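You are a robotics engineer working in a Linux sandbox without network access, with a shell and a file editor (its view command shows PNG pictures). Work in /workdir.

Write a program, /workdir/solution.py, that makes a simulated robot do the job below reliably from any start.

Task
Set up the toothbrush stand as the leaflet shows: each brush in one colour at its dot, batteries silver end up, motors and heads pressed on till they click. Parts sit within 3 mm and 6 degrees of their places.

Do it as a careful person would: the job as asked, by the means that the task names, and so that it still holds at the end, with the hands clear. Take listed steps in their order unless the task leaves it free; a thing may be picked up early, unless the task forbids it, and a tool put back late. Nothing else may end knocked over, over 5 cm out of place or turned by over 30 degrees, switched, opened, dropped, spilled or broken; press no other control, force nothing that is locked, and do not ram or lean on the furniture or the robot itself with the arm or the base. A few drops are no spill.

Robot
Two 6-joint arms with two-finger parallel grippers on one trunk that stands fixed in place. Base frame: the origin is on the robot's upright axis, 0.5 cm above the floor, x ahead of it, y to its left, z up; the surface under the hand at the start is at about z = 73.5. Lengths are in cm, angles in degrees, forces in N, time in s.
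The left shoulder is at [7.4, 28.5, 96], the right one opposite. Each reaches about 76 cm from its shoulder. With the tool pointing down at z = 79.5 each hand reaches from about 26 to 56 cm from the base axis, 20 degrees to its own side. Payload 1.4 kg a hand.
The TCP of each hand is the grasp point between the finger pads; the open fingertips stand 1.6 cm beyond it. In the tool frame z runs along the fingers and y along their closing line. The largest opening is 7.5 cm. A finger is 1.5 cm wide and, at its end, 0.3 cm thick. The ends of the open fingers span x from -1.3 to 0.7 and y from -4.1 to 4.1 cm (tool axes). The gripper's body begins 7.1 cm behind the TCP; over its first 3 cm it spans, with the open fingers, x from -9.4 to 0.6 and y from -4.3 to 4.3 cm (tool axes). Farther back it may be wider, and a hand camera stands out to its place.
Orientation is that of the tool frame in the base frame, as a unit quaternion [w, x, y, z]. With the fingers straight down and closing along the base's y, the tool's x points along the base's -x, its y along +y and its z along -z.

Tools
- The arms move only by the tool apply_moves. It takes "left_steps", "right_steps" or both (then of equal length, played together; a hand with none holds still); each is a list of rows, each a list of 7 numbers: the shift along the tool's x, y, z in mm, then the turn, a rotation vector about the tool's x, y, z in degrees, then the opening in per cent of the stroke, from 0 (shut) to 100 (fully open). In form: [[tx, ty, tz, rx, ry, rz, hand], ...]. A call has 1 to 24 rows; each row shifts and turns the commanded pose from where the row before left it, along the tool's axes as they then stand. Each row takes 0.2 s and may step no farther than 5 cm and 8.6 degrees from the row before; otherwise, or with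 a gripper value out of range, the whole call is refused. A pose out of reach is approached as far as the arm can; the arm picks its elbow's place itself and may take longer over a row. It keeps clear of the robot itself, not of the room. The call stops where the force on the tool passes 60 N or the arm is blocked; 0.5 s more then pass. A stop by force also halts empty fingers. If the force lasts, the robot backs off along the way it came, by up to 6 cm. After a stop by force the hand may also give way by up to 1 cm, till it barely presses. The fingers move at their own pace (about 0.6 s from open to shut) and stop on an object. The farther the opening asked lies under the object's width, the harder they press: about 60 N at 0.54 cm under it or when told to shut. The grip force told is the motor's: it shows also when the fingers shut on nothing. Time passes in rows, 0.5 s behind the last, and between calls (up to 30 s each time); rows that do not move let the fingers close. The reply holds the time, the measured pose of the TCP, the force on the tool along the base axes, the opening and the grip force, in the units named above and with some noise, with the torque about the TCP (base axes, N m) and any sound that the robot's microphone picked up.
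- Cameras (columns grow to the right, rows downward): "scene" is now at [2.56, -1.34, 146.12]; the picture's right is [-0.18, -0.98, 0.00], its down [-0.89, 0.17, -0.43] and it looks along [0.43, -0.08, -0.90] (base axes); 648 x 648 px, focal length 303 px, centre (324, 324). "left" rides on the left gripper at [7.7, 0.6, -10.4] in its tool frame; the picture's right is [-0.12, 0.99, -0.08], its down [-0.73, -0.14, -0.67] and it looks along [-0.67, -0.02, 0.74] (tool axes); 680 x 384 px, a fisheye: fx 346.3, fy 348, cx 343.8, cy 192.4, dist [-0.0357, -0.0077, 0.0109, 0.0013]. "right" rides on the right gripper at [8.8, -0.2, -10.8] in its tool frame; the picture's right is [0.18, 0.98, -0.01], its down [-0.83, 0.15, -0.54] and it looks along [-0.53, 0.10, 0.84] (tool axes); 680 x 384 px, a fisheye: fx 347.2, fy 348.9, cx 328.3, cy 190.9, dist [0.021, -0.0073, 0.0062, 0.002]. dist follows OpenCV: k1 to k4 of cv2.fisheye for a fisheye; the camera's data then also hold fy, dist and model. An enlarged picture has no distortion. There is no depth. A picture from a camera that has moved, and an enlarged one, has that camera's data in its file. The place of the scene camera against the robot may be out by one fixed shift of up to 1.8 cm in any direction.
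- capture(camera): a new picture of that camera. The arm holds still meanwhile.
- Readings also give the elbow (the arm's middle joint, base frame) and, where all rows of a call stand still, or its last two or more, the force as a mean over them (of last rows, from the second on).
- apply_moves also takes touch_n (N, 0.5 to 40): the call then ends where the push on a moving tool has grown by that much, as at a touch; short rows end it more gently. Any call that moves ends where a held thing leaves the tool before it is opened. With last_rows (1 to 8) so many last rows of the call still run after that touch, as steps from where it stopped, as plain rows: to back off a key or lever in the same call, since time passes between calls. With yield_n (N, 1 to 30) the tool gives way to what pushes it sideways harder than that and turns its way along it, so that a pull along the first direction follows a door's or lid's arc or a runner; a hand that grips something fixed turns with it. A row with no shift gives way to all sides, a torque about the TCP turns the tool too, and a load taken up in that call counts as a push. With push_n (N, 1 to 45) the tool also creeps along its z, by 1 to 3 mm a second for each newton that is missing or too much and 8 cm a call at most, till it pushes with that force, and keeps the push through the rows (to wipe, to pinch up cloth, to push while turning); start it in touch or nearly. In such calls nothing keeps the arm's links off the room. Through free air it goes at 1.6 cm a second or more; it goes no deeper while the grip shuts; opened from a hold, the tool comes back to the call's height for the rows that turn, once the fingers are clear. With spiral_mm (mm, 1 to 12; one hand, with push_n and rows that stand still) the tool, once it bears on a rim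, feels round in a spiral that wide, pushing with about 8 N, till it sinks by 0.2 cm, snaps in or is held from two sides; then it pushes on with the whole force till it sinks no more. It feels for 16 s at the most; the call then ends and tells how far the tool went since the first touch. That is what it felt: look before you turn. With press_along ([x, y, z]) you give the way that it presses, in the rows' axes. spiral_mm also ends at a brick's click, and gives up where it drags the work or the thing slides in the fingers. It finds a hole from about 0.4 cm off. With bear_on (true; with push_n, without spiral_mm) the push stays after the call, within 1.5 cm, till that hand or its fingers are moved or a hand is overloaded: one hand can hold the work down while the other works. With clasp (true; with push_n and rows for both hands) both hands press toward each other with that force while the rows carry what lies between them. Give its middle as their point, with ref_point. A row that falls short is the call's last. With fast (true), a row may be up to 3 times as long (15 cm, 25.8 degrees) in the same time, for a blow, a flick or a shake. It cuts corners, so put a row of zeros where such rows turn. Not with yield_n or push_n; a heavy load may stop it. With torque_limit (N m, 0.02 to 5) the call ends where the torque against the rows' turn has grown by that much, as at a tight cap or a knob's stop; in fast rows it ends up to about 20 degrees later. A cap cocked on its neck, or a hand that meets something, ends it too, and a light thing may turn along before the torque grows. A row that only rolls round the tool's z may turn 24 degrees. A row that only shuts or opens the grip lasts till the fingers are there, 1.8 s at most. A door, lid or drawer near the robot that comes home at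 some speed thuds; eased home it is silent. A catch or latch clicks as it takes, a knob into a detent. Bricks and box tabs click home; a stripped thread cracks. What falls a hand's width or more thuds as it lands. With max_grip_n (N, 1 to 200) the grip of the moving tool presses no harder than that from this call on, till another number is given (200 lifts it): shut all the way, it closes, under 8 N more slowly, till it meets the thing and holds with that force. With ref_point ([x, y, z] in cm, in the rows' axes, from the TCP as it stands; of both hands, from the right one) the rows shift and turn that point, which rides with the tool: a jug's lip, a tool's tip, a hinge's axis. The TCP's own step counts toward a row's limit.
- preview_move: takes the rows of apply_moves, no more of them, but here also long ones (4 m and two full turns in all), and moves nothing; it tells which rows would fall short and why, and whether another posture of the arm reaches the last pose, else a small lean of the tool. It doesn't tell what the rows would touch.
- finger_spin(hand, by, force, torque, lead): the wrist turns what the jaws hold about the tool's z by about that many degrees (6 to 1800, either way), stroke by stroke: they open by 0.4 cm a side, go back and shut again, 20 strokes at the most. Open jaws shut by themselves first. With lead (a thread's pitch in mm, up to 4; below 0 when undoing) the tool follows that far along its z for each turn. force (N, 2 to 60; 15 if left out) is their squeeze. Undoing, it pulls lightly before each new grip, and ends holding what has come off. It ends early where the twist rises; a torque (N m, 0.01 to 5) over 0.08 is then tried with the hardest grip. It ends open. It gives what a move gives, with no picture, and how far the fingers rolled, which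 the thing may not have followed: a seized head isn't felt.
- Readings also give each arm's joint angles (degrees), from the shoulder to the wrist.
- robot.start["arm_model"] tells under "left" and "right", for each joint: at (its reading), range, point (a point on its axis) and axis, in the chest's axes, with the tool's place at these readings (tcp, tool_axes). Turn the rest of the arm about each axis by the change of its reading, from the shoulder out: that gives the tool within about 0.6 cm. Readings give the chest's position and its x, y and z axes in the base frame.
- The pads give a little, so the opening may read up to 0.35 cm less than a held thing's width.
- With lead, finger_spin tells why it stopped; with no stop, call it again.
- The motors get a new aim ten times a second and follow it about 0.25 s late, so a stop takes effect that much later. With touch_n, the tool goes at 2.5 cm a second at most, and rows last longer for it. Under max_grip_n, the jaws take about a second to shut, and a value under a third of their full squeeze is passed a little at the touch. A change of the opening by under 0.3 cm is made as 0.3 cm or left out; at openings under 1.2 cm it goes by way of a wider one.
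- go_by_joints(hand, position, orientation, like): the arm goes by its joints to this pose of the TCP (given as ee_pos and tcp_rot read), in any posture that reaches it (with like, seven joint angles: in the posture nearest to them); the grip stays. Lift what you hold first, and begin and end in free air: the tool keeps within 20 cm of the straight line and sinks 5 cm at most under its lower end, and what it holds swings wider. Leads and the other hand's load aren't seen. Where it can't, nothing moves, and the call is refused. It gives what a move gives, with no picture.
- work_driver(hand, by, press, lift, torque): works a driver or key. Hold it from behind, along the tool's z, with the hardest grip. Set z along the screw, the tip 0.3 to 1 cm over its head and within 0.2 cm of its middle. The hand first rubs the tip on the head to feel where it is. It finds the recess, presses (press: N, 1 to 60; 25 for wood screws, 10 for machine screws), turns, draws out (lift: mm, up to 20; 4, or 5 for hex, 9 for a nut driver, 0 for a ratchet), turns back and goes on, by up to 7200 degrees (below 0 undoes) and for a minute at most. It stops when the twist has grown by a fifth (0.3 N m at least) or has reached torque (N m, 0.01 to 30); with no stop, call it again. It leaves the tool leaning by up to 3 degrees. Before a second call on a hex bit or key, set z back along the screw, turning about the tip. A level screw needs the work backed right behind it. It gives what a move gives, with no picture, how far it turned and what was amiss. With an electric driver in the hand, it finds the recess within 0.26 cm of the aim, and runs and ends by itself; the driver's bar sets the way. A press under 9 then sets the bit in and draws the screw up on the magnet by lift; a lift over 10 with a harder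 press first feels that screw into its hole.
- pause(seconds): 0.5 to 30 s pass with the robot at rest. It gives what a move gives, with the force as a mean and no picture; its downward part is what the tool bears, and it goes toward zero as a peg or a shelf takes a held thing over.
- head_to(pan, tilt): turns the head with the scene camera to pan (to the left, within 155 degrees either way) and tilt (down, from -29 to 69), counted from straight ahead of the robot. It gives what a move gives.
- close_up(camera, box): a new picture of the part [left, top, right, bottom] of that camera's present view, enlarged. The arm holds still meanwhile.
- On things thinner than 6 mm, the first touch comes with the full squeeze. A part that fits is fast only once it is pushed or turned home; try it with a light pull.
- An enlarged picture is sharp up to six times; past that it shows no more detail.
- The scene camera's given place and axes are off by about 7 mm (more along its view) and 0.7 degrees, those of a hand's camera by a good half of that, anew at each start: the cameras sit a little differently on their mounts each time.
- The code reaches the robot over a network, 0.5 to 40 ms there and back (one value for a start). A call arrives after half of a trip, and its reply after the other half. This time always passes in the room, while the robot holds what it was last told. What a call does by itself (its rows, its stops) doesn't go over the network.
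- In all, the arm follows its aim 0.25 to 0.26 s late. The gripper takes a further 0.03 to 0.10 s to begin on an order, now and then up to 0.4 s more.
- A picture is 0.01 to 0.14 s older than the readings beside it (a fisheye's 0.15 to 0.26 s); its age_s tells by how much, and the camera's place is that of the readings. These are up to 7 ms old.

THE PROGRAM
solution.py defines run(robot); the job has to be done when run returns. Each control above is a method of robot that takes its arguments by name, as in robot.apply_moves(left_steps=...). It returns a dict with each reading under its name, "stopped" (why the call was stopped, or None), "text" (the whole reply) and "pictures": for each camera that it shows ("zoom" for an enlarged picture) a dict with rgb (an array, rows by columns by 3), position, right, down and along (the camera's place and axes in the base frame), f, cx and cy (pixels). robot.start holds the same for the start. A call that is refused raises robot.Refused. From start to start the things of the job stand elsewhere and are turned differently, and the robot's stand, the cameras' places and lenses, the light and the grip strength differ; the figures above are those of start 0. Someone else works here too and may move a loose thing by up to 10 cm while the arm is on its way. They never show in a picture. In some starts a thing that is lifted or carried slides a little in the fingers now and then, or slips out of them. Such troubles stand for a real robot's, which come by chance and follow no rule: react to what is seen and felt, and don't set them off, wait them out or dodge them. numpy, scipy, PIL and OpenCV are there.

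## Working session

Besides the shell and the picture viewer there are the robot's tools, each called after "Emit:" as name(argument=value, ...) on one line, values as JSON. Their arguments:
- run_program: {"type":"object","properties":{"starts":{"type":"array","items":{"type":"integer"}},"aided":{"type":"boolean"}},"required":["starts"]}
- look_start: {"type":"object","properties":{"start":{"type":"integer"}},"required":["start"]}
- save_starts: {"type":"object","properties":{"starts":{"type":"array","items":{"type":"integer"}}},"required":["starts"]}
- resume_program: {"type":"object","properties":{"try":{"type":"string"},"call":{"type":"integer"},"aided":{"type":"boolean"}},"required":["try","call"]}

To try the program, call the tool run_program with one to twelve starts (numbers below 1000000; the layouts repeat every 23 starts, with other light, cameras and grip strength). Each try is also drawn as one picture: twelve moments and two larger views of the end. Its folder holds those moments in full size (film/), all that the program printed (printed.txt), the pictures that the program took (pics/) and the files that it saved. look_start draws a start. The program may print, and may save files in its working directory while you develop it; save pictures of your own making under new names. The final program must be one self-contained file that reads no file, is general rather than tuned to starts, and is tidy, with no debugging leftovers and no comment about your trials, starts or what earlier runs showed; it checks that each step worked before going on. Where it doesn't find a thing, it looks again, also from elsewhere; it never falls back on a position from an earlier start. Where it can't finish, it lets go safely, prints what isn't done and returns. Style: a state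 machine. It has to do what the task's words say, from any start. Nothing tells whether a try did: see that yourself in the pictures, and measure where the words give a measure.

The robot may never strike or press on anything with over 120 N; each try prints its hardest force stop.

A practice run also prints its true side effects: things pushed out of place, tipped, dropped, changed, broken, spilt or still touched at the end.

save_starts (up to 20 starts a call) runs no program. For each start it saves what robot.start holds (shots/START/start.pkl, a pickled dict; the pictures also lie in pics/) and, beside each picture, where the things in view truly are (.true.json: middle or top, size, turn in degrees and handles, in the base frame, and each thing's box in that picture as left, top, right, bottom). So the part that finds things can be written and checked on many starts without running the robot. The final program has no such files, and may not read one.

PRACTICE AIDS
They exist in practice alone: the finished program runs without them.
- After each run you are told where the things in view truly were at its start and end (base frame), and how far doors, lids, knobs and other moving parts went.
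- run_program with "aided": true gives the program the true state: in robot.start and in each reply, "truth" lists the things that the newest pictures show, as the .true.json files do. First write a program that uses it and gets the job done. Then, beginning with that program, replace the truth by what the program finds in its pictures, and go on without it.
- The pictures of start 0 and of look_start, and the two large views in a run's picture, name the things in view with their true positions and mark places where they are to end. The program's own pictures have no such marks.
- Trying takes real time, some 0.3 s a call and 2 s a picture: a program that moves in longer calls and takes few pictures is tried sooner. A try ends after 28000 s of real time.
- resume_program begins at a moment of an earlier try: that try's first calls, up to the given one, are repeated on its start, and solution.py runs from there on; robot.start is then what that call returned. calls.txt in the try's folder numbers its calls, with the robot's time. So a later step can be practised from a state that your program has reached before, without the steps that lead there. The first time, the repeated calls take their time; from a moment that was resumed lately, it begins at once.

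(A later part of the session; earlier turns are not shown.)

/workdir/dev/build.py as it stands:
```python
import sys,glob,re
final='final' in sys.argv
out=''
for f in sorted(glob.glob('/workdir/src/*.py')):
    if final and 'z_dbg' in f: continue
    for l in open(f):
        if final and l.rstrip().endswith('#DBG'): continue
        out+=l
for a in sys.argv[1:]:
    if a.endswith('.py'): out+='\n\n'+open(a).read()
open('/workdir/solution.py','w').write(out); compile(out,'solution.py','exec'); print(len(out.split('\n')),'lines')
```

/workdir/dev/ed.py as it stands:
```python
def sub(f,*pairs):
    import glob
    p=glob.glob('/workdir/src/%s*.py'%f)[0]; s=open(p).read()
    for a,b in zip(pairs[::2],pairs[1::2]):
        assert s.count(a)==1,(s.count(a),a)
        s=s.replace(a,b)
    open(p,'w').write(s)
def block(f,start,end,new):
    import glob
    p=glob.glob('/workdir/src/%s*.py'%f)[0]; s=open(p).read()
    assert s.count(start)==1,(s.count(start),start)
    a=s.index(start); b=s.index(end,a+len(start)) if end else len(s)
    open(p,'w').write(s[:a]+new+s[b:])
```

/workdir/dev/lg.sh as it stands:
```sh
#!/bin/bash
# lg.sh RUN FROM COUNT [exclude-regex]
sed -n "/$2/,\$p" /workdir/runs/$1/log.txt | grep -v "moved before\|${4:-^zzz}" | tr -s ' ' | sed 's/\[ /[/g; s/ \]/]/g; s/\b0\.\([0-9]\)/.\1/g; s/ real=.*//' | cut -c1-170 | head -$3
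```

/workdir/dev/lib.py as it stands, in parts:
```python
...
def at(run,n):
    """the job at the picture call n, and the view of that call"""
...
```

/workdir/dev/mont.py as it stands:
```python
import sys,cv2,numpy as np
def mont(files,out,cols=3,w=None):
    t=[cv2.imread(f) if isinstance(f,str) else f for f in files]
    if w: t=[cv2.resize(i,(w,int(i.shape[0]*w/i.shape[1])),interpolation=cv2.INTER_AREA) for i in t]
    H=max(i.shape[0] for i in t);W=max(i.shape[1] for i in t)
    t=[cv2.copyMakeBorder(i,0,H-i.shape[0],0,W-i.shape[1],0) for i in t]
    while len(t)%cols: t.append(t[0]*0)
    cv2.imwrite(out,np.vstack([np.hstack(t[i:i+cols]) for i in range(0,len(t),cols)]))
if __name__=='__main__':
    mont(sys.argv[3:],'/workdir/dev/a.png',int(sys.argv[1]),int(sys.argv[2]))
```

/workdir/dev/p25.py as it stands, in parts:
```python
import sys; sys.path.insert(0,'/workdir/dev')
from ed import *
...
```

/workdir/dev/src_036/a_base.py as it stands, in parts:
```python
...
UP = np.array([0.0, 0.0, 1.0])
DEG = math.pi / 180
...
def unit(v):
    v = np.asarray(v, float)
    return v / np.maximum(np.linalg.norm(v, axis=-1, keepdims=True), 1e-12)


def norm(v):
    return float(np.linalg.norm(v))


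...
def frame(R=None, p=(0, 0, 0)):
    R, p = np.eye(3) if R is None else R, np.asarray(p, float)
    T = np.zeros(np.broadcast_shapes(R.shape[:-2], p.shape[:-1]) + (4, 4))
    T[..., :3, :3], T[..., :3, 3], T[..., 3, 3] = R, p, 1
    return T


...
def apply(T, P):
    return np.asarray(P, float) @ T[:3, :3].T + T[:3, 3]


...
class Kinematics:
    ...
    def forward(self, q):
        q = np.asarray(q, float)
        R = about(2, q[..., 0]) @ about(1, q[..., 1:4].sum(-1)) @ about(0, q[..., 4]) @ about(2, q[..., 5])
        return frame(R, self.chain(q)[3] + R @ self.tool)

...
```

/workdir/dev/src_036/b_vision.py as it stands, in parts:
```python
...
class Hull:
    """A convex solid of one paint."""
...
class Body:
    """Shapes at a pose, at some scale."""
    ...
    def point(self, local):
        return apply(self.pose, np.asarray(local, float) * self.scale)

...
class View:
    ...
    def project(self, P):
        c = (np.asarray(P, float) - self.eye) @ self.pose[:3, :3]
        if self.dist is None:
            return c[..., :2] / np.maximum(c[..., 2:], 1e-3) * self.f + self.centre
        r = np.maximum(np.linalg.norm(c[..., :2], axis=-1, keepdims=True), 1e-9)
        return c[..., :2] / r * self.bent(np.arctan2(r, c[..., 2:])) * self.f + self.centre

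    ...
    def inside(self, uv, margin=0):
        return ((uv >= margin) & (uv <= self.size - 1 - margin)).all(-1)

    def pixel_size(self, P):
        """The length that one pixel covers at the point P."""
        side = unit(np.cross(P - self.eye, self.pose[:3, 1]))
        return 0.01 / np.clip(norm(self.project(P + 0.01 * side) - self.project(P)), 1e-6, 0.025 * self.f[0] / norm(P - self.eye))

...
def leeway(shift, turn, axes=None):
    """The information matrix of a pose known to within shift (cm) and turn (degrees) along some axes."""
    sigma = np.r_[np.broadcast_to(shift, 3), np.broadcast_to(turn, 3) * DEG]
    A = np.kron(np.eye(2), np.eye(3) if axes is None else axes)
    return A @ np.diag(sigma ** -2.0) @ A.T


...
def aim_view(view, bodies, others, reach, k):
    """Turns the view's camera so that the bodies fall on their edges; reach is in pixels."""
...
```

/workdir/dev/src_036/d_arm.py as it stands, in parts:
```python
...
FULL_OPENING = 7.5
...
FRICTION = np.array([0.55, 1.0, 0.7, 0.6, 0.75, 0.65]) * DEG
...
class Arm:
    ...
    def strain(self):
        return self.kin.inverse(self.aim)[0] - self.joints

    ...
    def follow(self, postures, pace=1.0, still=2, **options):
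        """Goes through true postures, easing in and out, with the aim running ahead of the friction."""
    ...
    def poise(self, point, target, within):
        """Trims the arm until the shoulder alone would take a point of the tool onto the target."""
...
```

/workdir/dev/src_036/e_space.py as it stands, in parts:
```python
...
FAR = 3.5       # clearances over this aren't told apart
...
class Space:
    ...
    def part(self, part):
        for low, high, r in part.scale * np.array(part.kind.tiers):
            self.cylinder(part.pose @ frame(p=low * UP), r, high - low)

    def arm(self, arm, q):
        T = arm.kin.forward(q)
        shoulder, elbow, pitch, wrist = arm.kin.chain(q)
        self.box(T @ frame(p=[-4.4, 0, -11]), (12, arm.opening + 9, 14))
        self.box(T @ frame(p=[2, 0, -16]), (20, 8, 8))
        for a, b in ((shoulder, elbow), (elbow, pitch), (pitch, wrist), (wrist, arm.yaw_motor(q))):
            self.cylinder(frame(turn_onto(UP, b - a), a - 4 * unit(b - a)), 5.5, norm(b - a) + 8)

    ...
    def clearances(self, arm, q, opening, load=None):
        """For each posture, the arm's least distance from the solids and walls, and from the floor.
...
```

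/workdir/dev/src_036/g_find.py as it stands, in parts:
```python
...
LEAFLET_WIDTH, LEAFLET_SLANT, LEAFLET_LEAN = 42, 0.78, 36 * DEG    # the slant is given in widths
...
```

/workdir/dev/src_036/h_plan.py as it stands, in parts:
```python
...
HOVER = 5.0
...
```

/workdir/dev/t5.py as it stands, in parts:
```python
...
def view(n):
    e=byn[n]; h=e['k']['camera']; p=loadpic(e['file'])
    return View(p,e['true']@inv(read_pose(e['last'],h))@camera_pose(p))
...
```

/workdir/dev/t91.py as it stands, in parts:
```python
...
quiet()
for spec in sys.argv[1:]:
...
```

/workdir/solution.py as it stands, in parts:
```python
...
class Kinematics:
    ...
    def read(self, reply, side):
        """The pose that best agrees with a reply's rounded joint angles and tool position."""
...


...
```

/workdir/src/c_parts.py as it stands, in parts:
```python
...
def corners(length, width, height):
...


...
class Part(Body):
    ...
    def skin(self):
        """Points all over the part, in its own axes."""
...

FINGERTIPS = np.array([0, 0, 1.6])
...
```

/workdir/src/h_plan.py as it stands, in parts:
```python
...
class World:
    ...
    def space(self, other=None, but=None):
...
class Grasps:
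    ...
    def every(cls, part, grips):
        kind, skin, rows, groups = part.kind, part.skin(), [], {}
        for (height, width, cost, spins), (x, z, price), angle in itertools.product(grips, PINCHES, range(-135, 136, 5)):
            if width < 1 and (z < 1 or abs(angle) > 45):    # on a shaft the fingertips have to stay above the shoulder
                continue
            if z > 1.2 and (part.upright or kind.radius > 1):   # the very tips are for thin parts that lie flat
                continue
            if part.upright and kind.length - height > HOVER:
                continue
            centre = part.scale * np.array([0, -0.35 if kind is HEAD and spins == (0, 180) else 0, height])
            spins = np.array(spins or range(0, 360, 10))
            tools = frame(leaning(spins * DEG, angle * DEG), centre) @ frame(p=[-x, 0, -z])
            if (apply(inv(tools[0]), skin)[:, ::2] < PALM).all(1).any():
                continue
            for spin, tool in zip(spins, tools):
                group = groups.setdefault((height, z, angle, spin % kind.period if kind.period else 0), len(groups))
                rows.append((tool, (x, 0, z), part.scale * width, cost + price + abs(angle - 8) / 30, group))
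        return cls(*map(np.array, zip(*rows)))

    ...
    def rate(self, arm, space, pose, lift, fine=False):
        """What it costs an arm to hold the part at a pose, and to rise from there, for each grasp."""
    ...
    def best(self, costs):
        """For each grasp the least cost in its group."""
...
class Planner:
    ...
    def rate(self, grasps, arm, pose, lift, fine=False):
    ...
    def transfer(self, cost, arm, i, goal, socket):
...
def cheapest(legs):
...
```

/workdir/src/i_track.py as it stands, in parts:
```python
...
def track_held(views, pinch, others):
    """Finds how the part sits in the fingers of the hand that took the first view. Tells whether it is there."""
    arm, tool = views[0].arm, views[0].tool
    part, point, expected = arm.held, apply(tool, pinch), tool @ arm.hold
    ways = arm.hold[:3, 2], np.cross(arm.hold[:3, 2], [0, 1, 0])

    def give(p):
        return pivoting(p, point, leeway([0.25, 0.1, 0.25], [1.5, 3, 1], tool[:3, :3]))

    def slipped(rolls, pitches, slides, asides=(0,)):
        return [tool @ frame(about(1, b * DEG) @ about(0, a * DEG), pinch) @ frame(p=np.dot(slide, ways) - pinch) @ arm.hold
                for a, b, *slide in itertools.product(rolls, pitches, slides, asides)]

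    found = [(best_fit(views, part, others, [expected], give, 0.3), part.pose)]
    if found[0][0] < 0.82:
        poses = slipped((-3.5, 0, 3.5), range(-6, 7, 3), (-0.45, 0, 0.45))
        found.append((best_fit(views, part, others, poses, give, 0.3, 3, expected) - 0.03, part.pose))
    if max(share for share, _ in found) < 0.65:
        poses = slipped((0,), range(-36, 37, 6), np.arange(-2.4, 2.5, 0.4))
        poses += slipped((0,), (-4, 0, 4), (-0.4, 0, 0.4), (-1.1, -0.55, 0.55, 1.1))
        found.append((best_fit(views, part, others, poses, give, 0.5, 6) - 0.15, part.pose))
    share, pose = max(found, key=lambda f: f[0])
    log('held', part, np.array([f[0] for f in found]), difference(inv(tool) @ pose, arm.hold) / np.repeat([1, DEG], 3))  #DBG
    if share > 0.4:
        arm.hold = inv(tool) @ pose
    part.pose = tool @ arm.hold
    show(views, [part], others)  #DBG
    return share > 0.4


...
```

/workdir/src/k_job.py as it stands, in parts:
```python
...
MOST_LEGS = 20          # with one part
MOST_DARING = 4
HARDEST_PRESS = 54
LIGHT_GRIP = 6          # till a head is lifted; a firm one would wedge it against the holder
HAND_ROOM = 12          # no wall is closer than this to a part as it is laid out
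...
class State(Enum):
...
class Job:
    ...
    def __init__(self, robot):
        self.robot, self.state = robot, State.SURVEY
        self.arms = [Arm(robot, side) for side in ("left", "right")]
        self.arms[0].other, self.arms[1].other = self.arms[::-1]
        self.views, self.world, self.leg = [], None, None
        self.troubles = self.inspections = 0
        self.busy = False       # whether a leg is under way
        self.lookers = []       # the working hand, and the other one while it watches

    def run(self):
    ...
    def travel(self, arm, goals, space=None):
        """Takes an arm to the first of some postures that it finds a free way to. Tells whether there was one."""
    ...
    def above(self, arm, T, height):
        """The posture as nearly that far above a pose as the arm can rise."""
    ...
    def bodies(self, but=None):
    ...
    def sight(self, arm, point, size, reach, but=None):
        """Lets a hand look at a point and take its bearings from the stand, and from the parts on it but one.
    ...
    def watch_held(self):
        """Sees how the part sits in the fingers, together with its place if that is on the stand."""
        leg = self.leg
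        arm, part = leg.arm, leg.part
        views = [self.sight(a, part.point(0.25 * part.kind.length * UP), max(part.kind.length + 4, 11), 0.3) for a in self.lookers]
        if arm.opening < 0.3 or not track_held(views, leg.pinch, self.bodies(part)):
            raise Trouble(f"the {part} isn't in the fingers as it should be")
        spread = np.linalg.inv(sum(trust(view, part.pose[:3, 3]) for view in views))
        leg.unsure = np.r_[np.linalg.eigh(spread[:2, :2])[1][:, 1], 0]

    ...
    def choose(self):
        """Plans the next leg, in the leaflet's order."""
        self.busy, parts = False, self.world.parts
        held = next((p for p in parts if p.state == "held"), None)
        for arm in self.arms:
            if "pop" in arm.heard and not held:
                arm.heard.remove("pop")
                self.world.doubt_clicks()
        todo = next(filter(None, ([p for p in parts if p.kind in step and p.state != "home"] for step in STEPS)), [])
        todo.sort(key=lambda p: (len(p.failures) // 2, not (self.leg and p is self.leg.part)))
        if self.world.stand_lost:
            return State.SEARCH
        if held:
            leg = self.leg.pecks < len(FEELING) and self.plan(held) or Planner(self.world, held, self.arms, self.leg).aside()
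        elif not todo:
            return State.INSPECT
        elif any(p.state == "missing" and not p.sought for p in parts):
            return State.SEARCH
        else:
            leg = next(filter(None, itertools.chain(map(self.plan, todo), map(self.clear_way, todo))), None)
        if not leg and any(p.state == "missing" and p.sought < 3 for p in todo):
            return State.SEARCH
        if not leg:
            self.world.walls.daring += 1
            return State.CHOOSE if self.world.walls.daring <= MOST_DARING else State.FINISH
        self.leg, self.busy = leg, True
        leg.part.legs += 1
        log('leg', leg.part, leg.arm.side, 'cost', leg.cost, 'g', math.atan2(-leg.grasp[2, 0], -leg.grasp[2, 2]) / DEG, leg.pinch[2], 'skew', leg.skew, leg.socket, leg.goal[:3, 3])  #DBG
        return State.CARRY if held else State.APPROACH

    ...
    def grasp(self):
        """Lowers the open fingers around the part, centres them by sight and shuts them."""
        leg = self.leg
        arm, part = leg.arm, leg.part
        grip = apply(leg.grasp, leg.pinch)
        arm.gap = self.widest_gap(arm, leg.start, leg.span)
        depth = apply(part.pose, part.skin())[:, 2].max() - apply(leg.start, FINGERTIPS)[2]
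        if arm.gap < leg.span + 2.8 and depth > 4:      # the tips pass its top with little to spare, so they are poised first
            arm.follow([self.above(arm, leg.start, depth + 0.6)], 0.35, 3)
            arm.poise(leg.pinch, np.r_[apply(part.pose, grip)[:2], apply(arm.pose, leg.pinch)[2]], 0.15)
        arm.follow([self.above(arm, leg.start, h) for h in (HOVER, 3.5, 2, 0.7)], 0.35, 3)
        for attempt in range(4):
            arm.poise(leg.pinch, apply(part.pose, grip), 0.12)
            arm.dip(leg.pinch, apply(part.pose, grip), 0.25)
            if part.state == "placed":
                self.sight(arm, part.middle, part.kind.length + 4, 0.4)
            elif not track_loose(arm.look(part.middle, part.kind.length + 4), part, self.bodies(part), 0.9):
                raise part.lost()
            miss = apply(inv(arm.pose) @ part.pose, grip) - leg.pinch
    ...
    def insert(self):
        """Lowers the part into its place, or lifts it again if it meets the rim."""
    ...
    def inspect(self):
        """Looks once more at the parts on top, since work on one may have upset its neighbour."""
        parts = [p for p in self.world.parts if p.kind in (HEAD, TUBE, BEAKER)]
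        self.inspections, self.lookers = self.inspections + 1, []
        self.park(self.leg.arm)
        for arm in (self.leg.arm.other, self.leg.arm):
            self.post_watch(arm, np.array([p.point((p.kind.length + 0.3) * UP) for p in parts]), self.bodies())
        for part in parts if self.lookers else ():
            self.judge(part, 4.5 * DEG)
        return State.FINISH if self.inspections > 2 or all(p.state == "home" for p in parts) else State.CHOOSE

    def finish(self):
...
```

```bash
cd /workdir && cat > dev/p26.py <<'E'
import sys; sys.path.insert(0,'/workdir/dev')
from ed import *
sub('k_', """        depth = apply(part.pose, part.skin())[:, 2].max() - apply(leg.start, FINGERTIPS)[2]
        if arm.gap < leg.span + 2.8 and depth > 4:      # the tips pass its top with little to spare, so they are poised first
            arm.follow([self.above(arm, leg.start, depth + 0.6)], 0.35, 3)
            arm.poise(leg.pinch, np.r_[apply(part.pose, grip)[:2], apply(arm.pose, leg.pinch)[2]], 0.15)
""", """        clear = apply(part.pose, part.skin())[:, 2].max() + 0.6 - apply(leg.start, FINGERTIPS)[2]
        if arm.gap < leg.span + 2.6 and clear > HOVER:      # the tips have a tall part to pass, with little to spare
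            over = self.above(arm, leg.start, clear)
            arm.follow([over], 0.35, 3)
            arm.poise(leg.pinch, np.r_[apply(arm.kin.forward(over), leg.pinch)[:2], apply(arm.pose, leg.pinch)[2]], 0.15)
""",
"""        self.busy = False       # whether a leg is under way
""", """        self.busy = False       # whether a leg is under way
        self.inspected = False  # whether nothing has been touched since the last inspection
""",
"""        elif not todo:
            return State.INSPECT
""", """        elif not todo:
            return State.FINISH if self.inspected or self.inspections == MOST_INSPECTIONS else State.INSPECT
""",
"""        grip = apply(leg.grasp, leg.pinch)
        arm.gap""", """        grip, self.inspected = apply(leg.grasp, leg.pinch), False
        arm.gap""",
"""        return State.FINISH if self.inspections > 2 or all(p.state == "home" for p in parts) else State.CHOOSE
""", """        self.inspected = True
        return State.CHOOSE
""",
"MOST_DARING = 4\n", "MOST_DARING = 4\nMOST_INSPECTIONS = 4\n")
E
python3 dev/p26.py; for r in $(ls -d runs/03[1-6]_start{322,391,575,69,253,161} 2>/dev/null); do echo $r $(grep -m3 -E "leg tube" $r/log.txt | cut -c1-75 | tr '\n' '|'); done
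```

```text
runs/031_start161 [757] leg tube right cost 2.11 g 35.00 0.30 skew 0.00 4 [ 29.07 -16.93 75.|[812] leg tube right cost 2.49 g 40.00 0.30 skew 0.00 4 [ 29.05 -16.88 75.|[878] leg tube right cost 4.51 g 55.00 0.30 skew 0.00 4 [ 29.08 -16.94 75.|
runs/031_start322 [790] leg tube right cost 10.89 g -35.00 1.10 skew 0.00 4 [ 30.04 -17.13 7|[802] leg tube right cost 12.84 g -35.00 1.10 skew 0.00 4 [ 30.04 -17.13 7|[854] leg tube right cost 16.00 g -40.00 0.70 skew 0.00 4 [ 30.04 -17.13 7|
runs/031_start391 [846] leg tube right cost 11.13 g -35.00 1.10 skew 0.00 4 [ 30.01 -17.18 7|[863] leg tube right cost 12.80 g -35.00 1.10 skew 0.00 4 [ 30.01 -17.18 7|[911] leg tube right cost 15.95 g -40.00 0.70 skew 0.00 4 [ 30.01 -17.18 7|
runs/032_start322
runs/033_start253 [767] leg tube right cost 2.11 g 35.00 0.30 skew 0.00 4 [ 29.15 -16.92 75.|
runs/033_start322 [751] leg tube right cost 9.34 g -40.00 1.10 skew 0.00 4 [ 30.14 -17.11 75|
runs/033_start391 [783] leg tube right cost 10.64 g -40.00 1.10 skew 0.00 4 [ 30.07 -17.17 7|
runs/033_start575 [814] leg tube right cost 10.59 g -40.00 1.10 skew 0.00 4 [ 30.14 -17.15 7|
```

```bash
cd /workdir && python3 dev/t91.py 033_start322:751 033_start391:783 033_start575:814 | grep -vE 'take inf' | cut -c1-150; dev/lg.sh 033_start322 'leg tube' 16 | cut -c1-100
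```

```text
033_start322:751 [ 16.93 -41.07  79.22] 75.90393481865465 stand [33.71 -5.63 73.48] -108.31571905636558
  -> None
033_start391:783 [ 16.85 -40.87  79.38] 76.23811408322355 stand [33.69 -5.69 73.62] -108.48603265761547
  -> None
033_start575:814 [ 16.91 -41.12  79.34] 75.12124273423403 stand [33.73 -5.66 73.57] -108.37038515680547
  -> None
[751] leg tube right cost 9.34 g -40.00 1.10 skew .00 4 [30.14 -17.11 75.06]
[751] == APPROACH tube t=1078
[756] loose tube 1.02 .96 [.02 .31 .19 .01 -.09 2.57]
[756] == GRASP tube t=1089
[758] poise 1 [3, 4] [-.07 0.] .43 fold 103.46
[759] dipped [-.1 .03 -.04] .92 [2.02 .01 -.02]
[760] loose tube .81 .76 [.25 -.11 .09 -.28 -.99 .03]
[760] grasp miss [-.15 -.07 -.3] gap 6.42
[761] poise 1 [3, 4] [.04 -.04] -.20 fold 103.44
[762] loose tube .80 .78 [.06 -.02 .03 -.19 -.28 -.18]
[762] grasp miss [-.06 -.05 -.35] gap 6.42
[762] poise 0 [.04 -.06] -.23 fold 103.44
[763] loose tube .81 .78 [.01 -0. .01 -.01 -.04 -.11]
[763] grasp miss [-.06 -.05 -.36] gap 6.42
[763] poise 0 [.05 -.06] -.24 fold 103.44
[765] closed 3.04 3.22 13.40
```

```bash
cd /workdir && cat > dev/p27.py <<'E'
import sys; sys.path.insert(0,'/workdir/dev')
from ed import *
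sub('h_', """            if part.upright and kind.length - height > HOVER:
                continue
""", """            if part.upright and kind.length - height > HOVER:   # the hand would have to hover beside the part
                price += 5
""")
E
python3 dev/p27.py; python3 dev/t91.py 033_start322:751 033_start391:783 033_start575:814 036_start1001:845 036_start1003:882 | grep -E '^0|->' | cut -c1-150
awk 'length>126 {print FILENAME": "FNR": "$0}' src/[a-k]*.py | grep -v DBG
```

```text
033_start322:751 [ 16.93 -41.07  79.22] 75.90393481865465 stand [33.71 -5.63 73.48] -108.31571905636558
  -> ('right', np.float64(14.34), np.float64(3.2160905774751436), 4, array([ 30.14, -17.11,  75.06]))
033_start391:783 [ 16.85 -40.87  79.38] 76.23811408322355 stand [33.69 -5.69 73.62] -108.48603265761547
  -> ('right', np.float64(15.64), np.float64(3.2207736530493642), 4, array([ 30.07, -17.17,  75.2 ]))
033_start575:814 [ 16.91 -41.12  79.34] 75.12124273423403 stand [33.73 -5.66 73.57] -108.37038515680547
  -> ('right', np.float64(15.59), np.float64(3.2218267932244076), 4, array([ 30.14, -17.15,  75.16]))
036_start1001:845 [55.9  44.13 79.16] -177.6290913202709 stand [35.54 21.01 73.33] -66.99506332058374
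  -> ('left', np.float64(7.38), np.float64(1.4112692881891273), None, array([30.  ,  4.  , 73.33]))
036_start1003:882 [50.88 17.48 80.27] -7.363584191319031 stand [40.1  16.19 74.68] -95.94430137550387
  -> ('right', np.float64(7.74), np.float64(4.039048134684404), 4, array([39.09,  4.55, 76.22]))
src/b_vision.py: 235:         return 0.01 / np.clip(norm(self.project(P + 0.01 * side) - self.project(P)), 1e-6, 0.025 * self.f[0] / norm(P - self.eye))
src/d_arm.py: 164:             lag[j] += 0.4 * (np.clip(self.strain[j], *sorted(np.sign(travel[j]) * FRICTION[j] * np.array([-0.3, 2.2]))) - lag[j])
src/e_space.py: 146:         for need, least, height, extra in ((2, 2, headroom, 20), (2, 2, 0, 60), (2, 0.7, 0, 60), (1, 0.4, 0, 100), (0.4, -FAR, 0, 150)):
src/g_find.py: 75:     return leeway([sideways, sideways, upward], [0.3, 0.3, 15]) if part.upright else leeway([sideways, sideways, upward], [2, 2, 10])
src/g_find.py: 180:     return [Body([Hull(corners(0.004, 1, LEAFLET_SLANT), "white")], sheet @ frame(p=[0, (left + right) / 2, 0]), left - right)]
src/g_find.py: 187:     if not view.inside(uv, 8).all() or view.pixel_size(points[0]) > 0.17 or abs(unit(points[0] - view.eye) @ part.axis) > 0.95:
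src/h_plan.py: 150:         ok = np.flatnonzero((room > 3 * DEG) & (np.abs(T[:, 2, 1]) < 0.4) & (np.abs(q[:, 0]) < 125 * DEG) & (T[:, 2, 2] < 0.1))
src/h_plan.py: 162:                 solids[near] = np.minimum(solids[near], space.clearances(arm, high[i[near]], min(width + 2.0, FULL_OPENING))[0])
src/h_plan.py: 261:         return cheapest(self.transfer(take.min(), arm, take.argmin(), part.pose, part.socket) for arm, take in self.takes.items())
src/h_plan.py: 272:             onward = {arm: every.cost + every.best(np.min([self.rate(every, arm, pose, lift, True) for pose in homes.values()], 0))
src/k_job.py: 194:         views = [self.sight(a, part.point(0.25 * part.kind.length * UP), max(part.kind.length + 4, 11), 0.3) for a in self.lookers]
```

```bash
cd /workdir && cat > dev/p28.py <<'E'
import sys; sys.path.insert(0,'/workdir/dev')
from ed import *
sub('b_', "        return 0.01 / np.clip(norm(self.project(P + 0.01 * side) - self.project(P)), 1e-6, 0.025 * self.f[0] / norm(P - self.eye))",
"        pixels = norm(self.project(P + 0.01 * side) - self.project(P))\n        return 0.01 / np.clip(pixels, 1e-6, 0.025 * self.f[0] / norm(P - self.eye))")
sub('d_', "            lag[j] += 0.4 * (np.clip(self.strain[j], *sorted(np.sign(travel[j]) * FRICTION[j] * np.array([-0.3, 2.2]))) - lag[j])",
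"            bounds = sorted(np.sign(travel[j]) * FRICTION[j] * np.array([-0.3, 2.2]))\n            lag[j] += 0.4 * (np.clip(self.strain[j], *bounds) - lag[j])")
sub('e_', "        for need, least, height, extra in ((2, 2, headroom, 20), (2, 2, 0, 60), (2, 0.7, 0, 60), (1, 0.4, 0, 100), (0.4, -FAR, 0, 150)):",
"        demands = (2, 2, headroom, 20), (2, 2, 0, 60), (2, 0.7, 0, 60), (1, 0.4, 0, 100), (0.4, -FAR, 0, 150)\n        for need, least, height, extra in demands:")
sub('g_', "    return leeway([sideways, sideways, upward], [0.3, 0.3, 15]) if part.upright else leeway([sideways, sideways, upward], [2, 2, 10])",
"    return leeway([sideways, sideways, upward], [0.3, 0.3, 15] if part.upright else [2, 2, 10])",
"""    return [Body([Hull(corners(0.004, 1, LEAFLET_SLANT), "white")], sheet @ frame(p=[0, (left + right) / 2, 0]), left - right)]""",
"""    card = Hull(corners(0.004, 1, LEAFLET_SLANT), "white")
    return [Body([card], sheet @ frame(p=[0, (left + right) / 2, 0]), left - right)]""",
"    if not view.inside(uv, 8).all() or view.pixel_size(points[0]) > 0.17 or abs(unit(points[0] - view.eye) @ part.axis) > 0.95:",
"    end_on = abs(unit(points[0] - view.eye) @ part.axis) > 0.95\n    if end_on or not view.inside(uv, 8).all() or view.pixel_size(points[0]) > 0.17:")
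sub('h_', "        ok = np.flatnonzero((room > 3 * DEG) & (np.abs(T[:, 2, 1]) < 0.4) & (np.abs(q[:, 0]) < 125 * DEG) & (T[:, 2, 2] < 0.1))",
"        from_above = (np.abs(T[:, 2, 1]) < 0.4) & (T[:, 2, 2] < 0.1)\n        ok = np.flatnonzero(from_above & (room > 3 * DEG) & (np.abs(q[:, 0]) < 125 * DEG))",
"                solids[near] = np.minimum(solids[near], space.clearances(arm, high[i[near]], min(width + 2.0, FULL_OPENING))[0])",
"                overhead = space.clearances(arm, high[i[near]], min(width + 2.0, FULL_OPENING))[0]\n                solids[near] = np.minimum(solids[near], overhead)",
"        return cheapest(self.transfer(take.min(), arm, take.argmin(), part.pose, part.socket) for arm, take in self.takes.items())",
"        return cheapest(self.transfer(take.min(), arm, take.argmin(), part.pose, part.socket)\n                        for arm, take in self.takes.items())",
"""            onward = {arm: every.cost + every.best(np.min([self.rate(every, arm, pose, lift, True) for pose in homes.values()], 0))
                      for arm in self.spaces}     # what it costs to get the part home from each hold
""", """            puts = {arm: [self.rate(every, arm, pose, lift, True) for pose in homes.values()] for arm in self.spaces}
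            onward = {arm: every.cost + every.best(np.min(puts[arm], 0)) for arm in puts}   # to get it home from each hold
""")
sub('k_', """        arm, part = leg.arm, leg.part
        views = [self.sight(a, part.point(0.25 * part.kind.length * UP), max(part.kind.length + 4, 11), 0.3) for a in self.lookers]
""", """        arm, part, length = leg.arm, leg.part, leg.part.kind.length
        views = [self.sight(looker, part.point(0.25 * length * UP), max(length + 4, 11), 0.3) for looker in self.lookers]
""")
E
python3 dev/p28.py; for r in 1003 1007; do grep -B4 -A3 -E "TROUBLE (the arm fell|there is no)" runs/036_start$r/log.txt | cut -c1-150; echo; done; grep -B5 -A3 -E "TROUBLE the red motor" runs/036_start1001/log.txt | cut -c1-120;  grep -B12 -A8 -E "TROUBLE" runs/036_start1006/log.txt | cut -c1-120
```

```text
[1157] == INSPECT tube t=1607 real=1789 MB=223/271
[1157] tight route 2 0.70 [0.73 0.94] [17, 10]
[1158] REPLY None ['right hand out of reach, approached as far as the arm can: row 5 (row 5: the arm would meet the other arm; short by 1.1 cm and 0.0
[1158] astray [-72.26 -49.94  38.46  22.41 -64.65  22.24] [0. 0. 0. 0. 0. 0.] [-0.9 -1.  -2.9]
[1158] TROUBLE the arm fell short
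[1158] == RECOVER tube t=1612 real=1792 MB=223/271
[1159] == CHOOSE tube t=1612 real=1792 MB=223/271
[1159] == INSPECT tube t=1612 real=1792 MB=223/271

[934] loose tube 0.82 0.86 [-0.07  0.21  0.01  1.01 -5.86  2.86]
[934] == GRASP tube t=1350 real=1559 MB=226/271
[935] REPLY None ["left hand out of reach, approached as far as the arm can: row 5 (row 5: the arm would meet the robot's body; short by 1.0 cm and 0.
[935] astray [-0.67  4.39  2.92 -6.56 -0.92 -1.4 ] [0. 0. 0. 0. 0. 0.] [ 0.8 -0.3  1.8]
[935] TROUBLE the arm fell short
[935] == RECOVER tube t=1352 real=1560 MB=226/271
[939] == CHOOSE tube t=1358 real=1563 MB=226/271
[939] leg tube left cost 26.07 g 125.00 1.10 skew 0.00 None [47.96  6.22 76.51]
--
[956] grasp miss [0.03 0.1  0.05] gap 6.37
[957] poise 1 [3, 4] [-0.02  0.04] -0.04 fold 59.23
[959] closed 3.04 3.17 12.10
[960] == CARRY tube t=1399 real=1604 MB=226/271
[960] TROUBLE there is no free way for the arm
[960] == RECOVER tube t=1399 real=1604 MB=226/271
[963] == CHOOSE tube t=1404 real=1608 MB=226/271
[963] leg tube left cost 13.02 g 124.73 1.10 skew 0.00 None [ 28.   -13.38  75.37]

[409] == CHOOSE red motor t=611 real=657 MB=233/269
[409] leg red motor right cost 8.39 g 55.00 1.10 skew 0.00 None [30.    4.   73.33]
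[409] == APPROACH red motor t=611 real=664 MB=236/269
[414] ends 0.16 0.17
[414] loose red motor 0.00 0.16 [ 1.42  3.06 -0.01  0.87  0.54  2.75]
[414] TROUBLE the red motor isn't where it was
[414] == RECOVER red motor t=629 real=672 MB=222/269
[417] == CHOOSE red motor t=634 real=676 MB=222/269
[417] == SEARCH red motor t=634 real=676 MB=222/269
[342] moved before picture 0.04
[342] loose blue motor 0.90 0.90 [-0.05  0.21  0.05 -0.52 -0.08  0.41]
[342] == GRASP blue motor t=507 real=549 MB=231/270
[344] poise 1 [3, 4] [0.   0.12] 0.62 fold 27.89
[345] dipped [0.07 0.17 0.09] 1.53 [ 0.59 -0.23  0.13]
[346] loose blue motor 0.70 0.89 [ 0.02 -0.06 -0.   -0.68 -0.1  -0.5 ]
[346] grasp miss [-0.09 -0.19  0.13] gap 5.23
[348] poise 2 [3, 4] [0.01 0.05] 0.27 fold 27.60
[350] closed 2.58 2.56 56.10
[351] == CARRY blue motor t=519 real=557 MB=231/270
[356] watch 2 1.00 0.20 32.00
[358] held blue motor [0.34 0.32 0.2 ] [-0.03  0.11  0.03  2.43 -0.16  1.25]
[358] TROUBLE the blue motor isn't in the fingers as it should be
[358] == RECOVER blue motor t=529 real=572 MB=237/270
[361] == CHOOSE blue motor t=535 real=578 MB=237/270
[361] leg blue motor left cost 14.34 g 131.01 1.10 skew 0.00 None [ 35.28 -21.79  75.21]
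[361] == CARRY blue motor t=535 real=581 MB=237/270
[363] tight route 2 0.70 [3.45 1.13] [17, 2]
[368] watch 2 1.00 0.32 32.00
[369] moved before picture 0.04
[370] held blue motor [0.62 0.69] [ 0.06  0.15 -0.21  4.36  3.6   1.98]
```

```bash
cd /workdir && python3 dev/mont.py 4 390 runs/036_start1006/ov/{357,358,369,370}.jpg; python3 dev/build.py && python3 -c "import ast;ast.parse(open('solution.py').read())"
```

```text
2981 lines
```

View /workdir/dev/a.png

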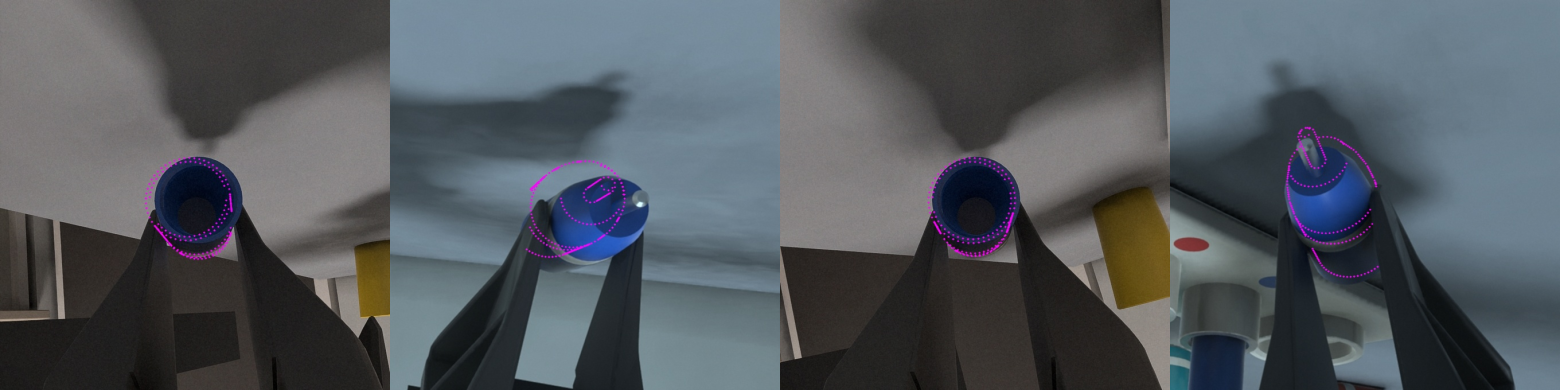

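```bash
cd /workdir && grep -n "def aim_view" -A8 src/*.py | cut -c1-170; cat > dev/p29.py <<'E'
import sys; sys.path.insert(0,'/workdir/dev')
from ed import *
sub('i_', """    if found[0][0] < 0.82:
        poses = slipped(""", """    for view in (v for v in views[1:] if v.error >= 0.3 and found[0][0] < 0.7):     # these are only roughly placed
        pixels = 1.8 / view.pixel_size(point)
        aim_view(view, [part], others, pixels, math.ceil(pixels / 16))
    if found[0][0] < 0.82:
        poses = slipped(""")
E
python3 dev/p29.py; cat > dev/t95.py <<'E'
exec(open('/workdir/dev/lib.py').read())
for spec in sys.argv[1:]:
    run,n=spec.split(':'); n=int(n)
    job,v2=at(run,n); _,v1=at(run,n-1); v1.arm=job.leg.arm; v2.error=.3
    track_held([v1,v2],job.leg.pinch,job.bodies(job.leg.part))
E
python3 dev/t95.py 036_start1006:358 036_start1006:370; grep -HE "held .* \[0\.[0-6][0-9]* " runs/03[346]*/log.txt | cut -c6-130 | head -30
```

```text
src/b_vision.py:354:def aim_view(view, bodies, others, reach, k):
src/b_vision.py-355-    """Turns the view's camera so that the bodies fall on their edges; reach is in pixels."""
src/b_vision.py-356-    outlines = [Outline(view, b, [o for o in (*bodies, *others) if o is not b], 2.5 * k, 0.8 * k) for b in bodies]
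src/b_vision.py-357-    shift, score = best_shift(outlines, reach, k)
src/b_vision.py-358-    if score > 0:
src/b_vision.py-359-        uv = view.project(np.vstack([o.P for o in outlines])).mean(0)
src/b_vision.py-360-        view.pose = frame(turn_onto(view.rays(uv + shift), view.rays(uv)) @ view.pose[:3, :3], view.eye)
src/b_vision.py-361-    return score
src/b_vision.py-362-
[0] held blue motor [0.34 0.69] [-0.07  0.23  0.    5.33  1.5   2.61]
[0] held blue motor [0.62 0.71] [-0.    0.14 -0.17  4.51  3.06  2.08]
033_start253/log.txt:[721] held green head [0.63 0.96] [-0.11  0.44 -0.06 -4.33  0.44  0.17]
033_start253/log.txt:[851] held beaker [0.61 0.59 0.54] [ 0.13  0.02 -0.11 -0.12  0.36  0.12]
033_start253/log.txt:[857] held beaker [0.62 0.6  0.64] [-0.14 -0.08  0.02  0.35 -0.97 -0.37]
033_start253/log.txt:[860] held beaker [0.62 0.59 0.58] [ 0.11  0.05 -0.01 -0.23  0.79  0.25]
033_start322/log.txt:[667] held red head [0.68 0.93] [-0.15  0.49  0.07 -4.87  0.55  0.14]
033_start322/log.txt:[774] held tube [0.66 0.7 ] [-0.03 -0.09  0.22  4.14  0.21 -1.54]
033_start391/log.txt:[311] held battery [0.92] [0.01 0.02 0.   0.02 0.23 0.  ]
033_start391/log.txt:[443] held red motor [0.91] [0.02 0.06 0.12 0.26 0.13 0.02]
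033_start391/log.txt:[691] held red head [0.68 0.96] [-0.09  0.4  -0.12 -4.12  0.57  0.08]
033_start391/log.txt:[751] held green head [0.64 0.92] [-0.1   0.42  0.09 -3.82  0.83  0.08]
033_start391/log.txt:[870] held beaker [0.64 0.63 0.54] [-0.26  0.02  0.29 -0.21  0.17  0.05]
033_start391/log.txt:[877] held beaker [0.64 0.62 0.49] [-0.02 -0.02  0.05  0.07  0.12 -0.01]
033_start391/log.txt:[880] held beaker [0.65 0.63 0.51] [-0.01 -0.02 -0.01  0.09 -0.1  -0.01]
033_start50/log.txt:[833] held green head [0.94] [0.02 0.01 0.05 0.15 0.   0.22]
033_start50/log.txt:[891] held tube [0.66 0.68] [ 0.03  0.24 -0.1  -0.78  1.02  1.66]
033_start50/log.txt:[898] held tube [0.69 0.69] [-0.13 -0.23  0.07  0.93 -0.88 -0.17]
033_start53/log.txt:[732] held red head [0.32 0.93] [-0.18  0.5  -0.12 -4.85 -0.86  0.85]
033_start53/log.txt:[784] held green head [0.48 0.93] [-0.11  0.39 -0.03 -3.42  0.48  0.68]
033_start575/log.txt:[862] held tube [0.64 0.62 0.56] [ 0.16 -0.03 -0.05  0.34  0.92  0.45]
033_start575/log.txt:[891] held beaker [0.67 0.64] [-0.15 -0.08  0.01  0.26 -0.19 -0.03]
033_start575/log.txt:[896] held beaker [0.68 0.65] [-0.01 -0.01  0.05  0.09 -0.11 -0.01]
033_start575/log.txt:[902] held beaker [0.65 0.62 0.48] [-0.    0.01  0.03 -0.01  0.08 -0.  ]
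033_start63/log.txt:[408] held blue motor [0.49 0.5  0.74] [-0.24 -0.01 -0.2  -0.51  6.09 -0.24]
033_start63/log.txt:[541] held red motor [0.69 0.66] [ 0.05  0.01 -0.07  0.02  0.12  0.5 ]
033_start63/log.txt:[569] held red motor [0.6  0.75] [-0.03  0.03  0.    0.1   0.46 -0.05]
033_start63/log.txt:[647] held green motor [0.53 0.69] [-0.16 -0.02  0.04  0.47  0.74  0.17]
033_start63/log.txt:[945] held beaker [0.68 0.66] [-0.17  0.05  0.01 -0.38 -0.19  0.02]
034_start130/log.txt:[383] held blue motor [0.65 0.62] [-0.1  -0.03 -0.02 -0.13 -0.12 -0.07]
034_start130/log.txt:[552] held green motor [0.69 0.65] [-0.02 -0.02 -0.14  0.1  -0.5   0.1 ]
034_start130/log.txt:[936] held beaker [0.62 0.59 0.49] [-0.13  0.11  0.02 -0.4   0.88  0.12]
```

```bash
cd /workdir && python3 dev/build.py && df -h . | tail -1
```

```text
2984 lines
/dev/vda        252G   27G   55G  33% /
```

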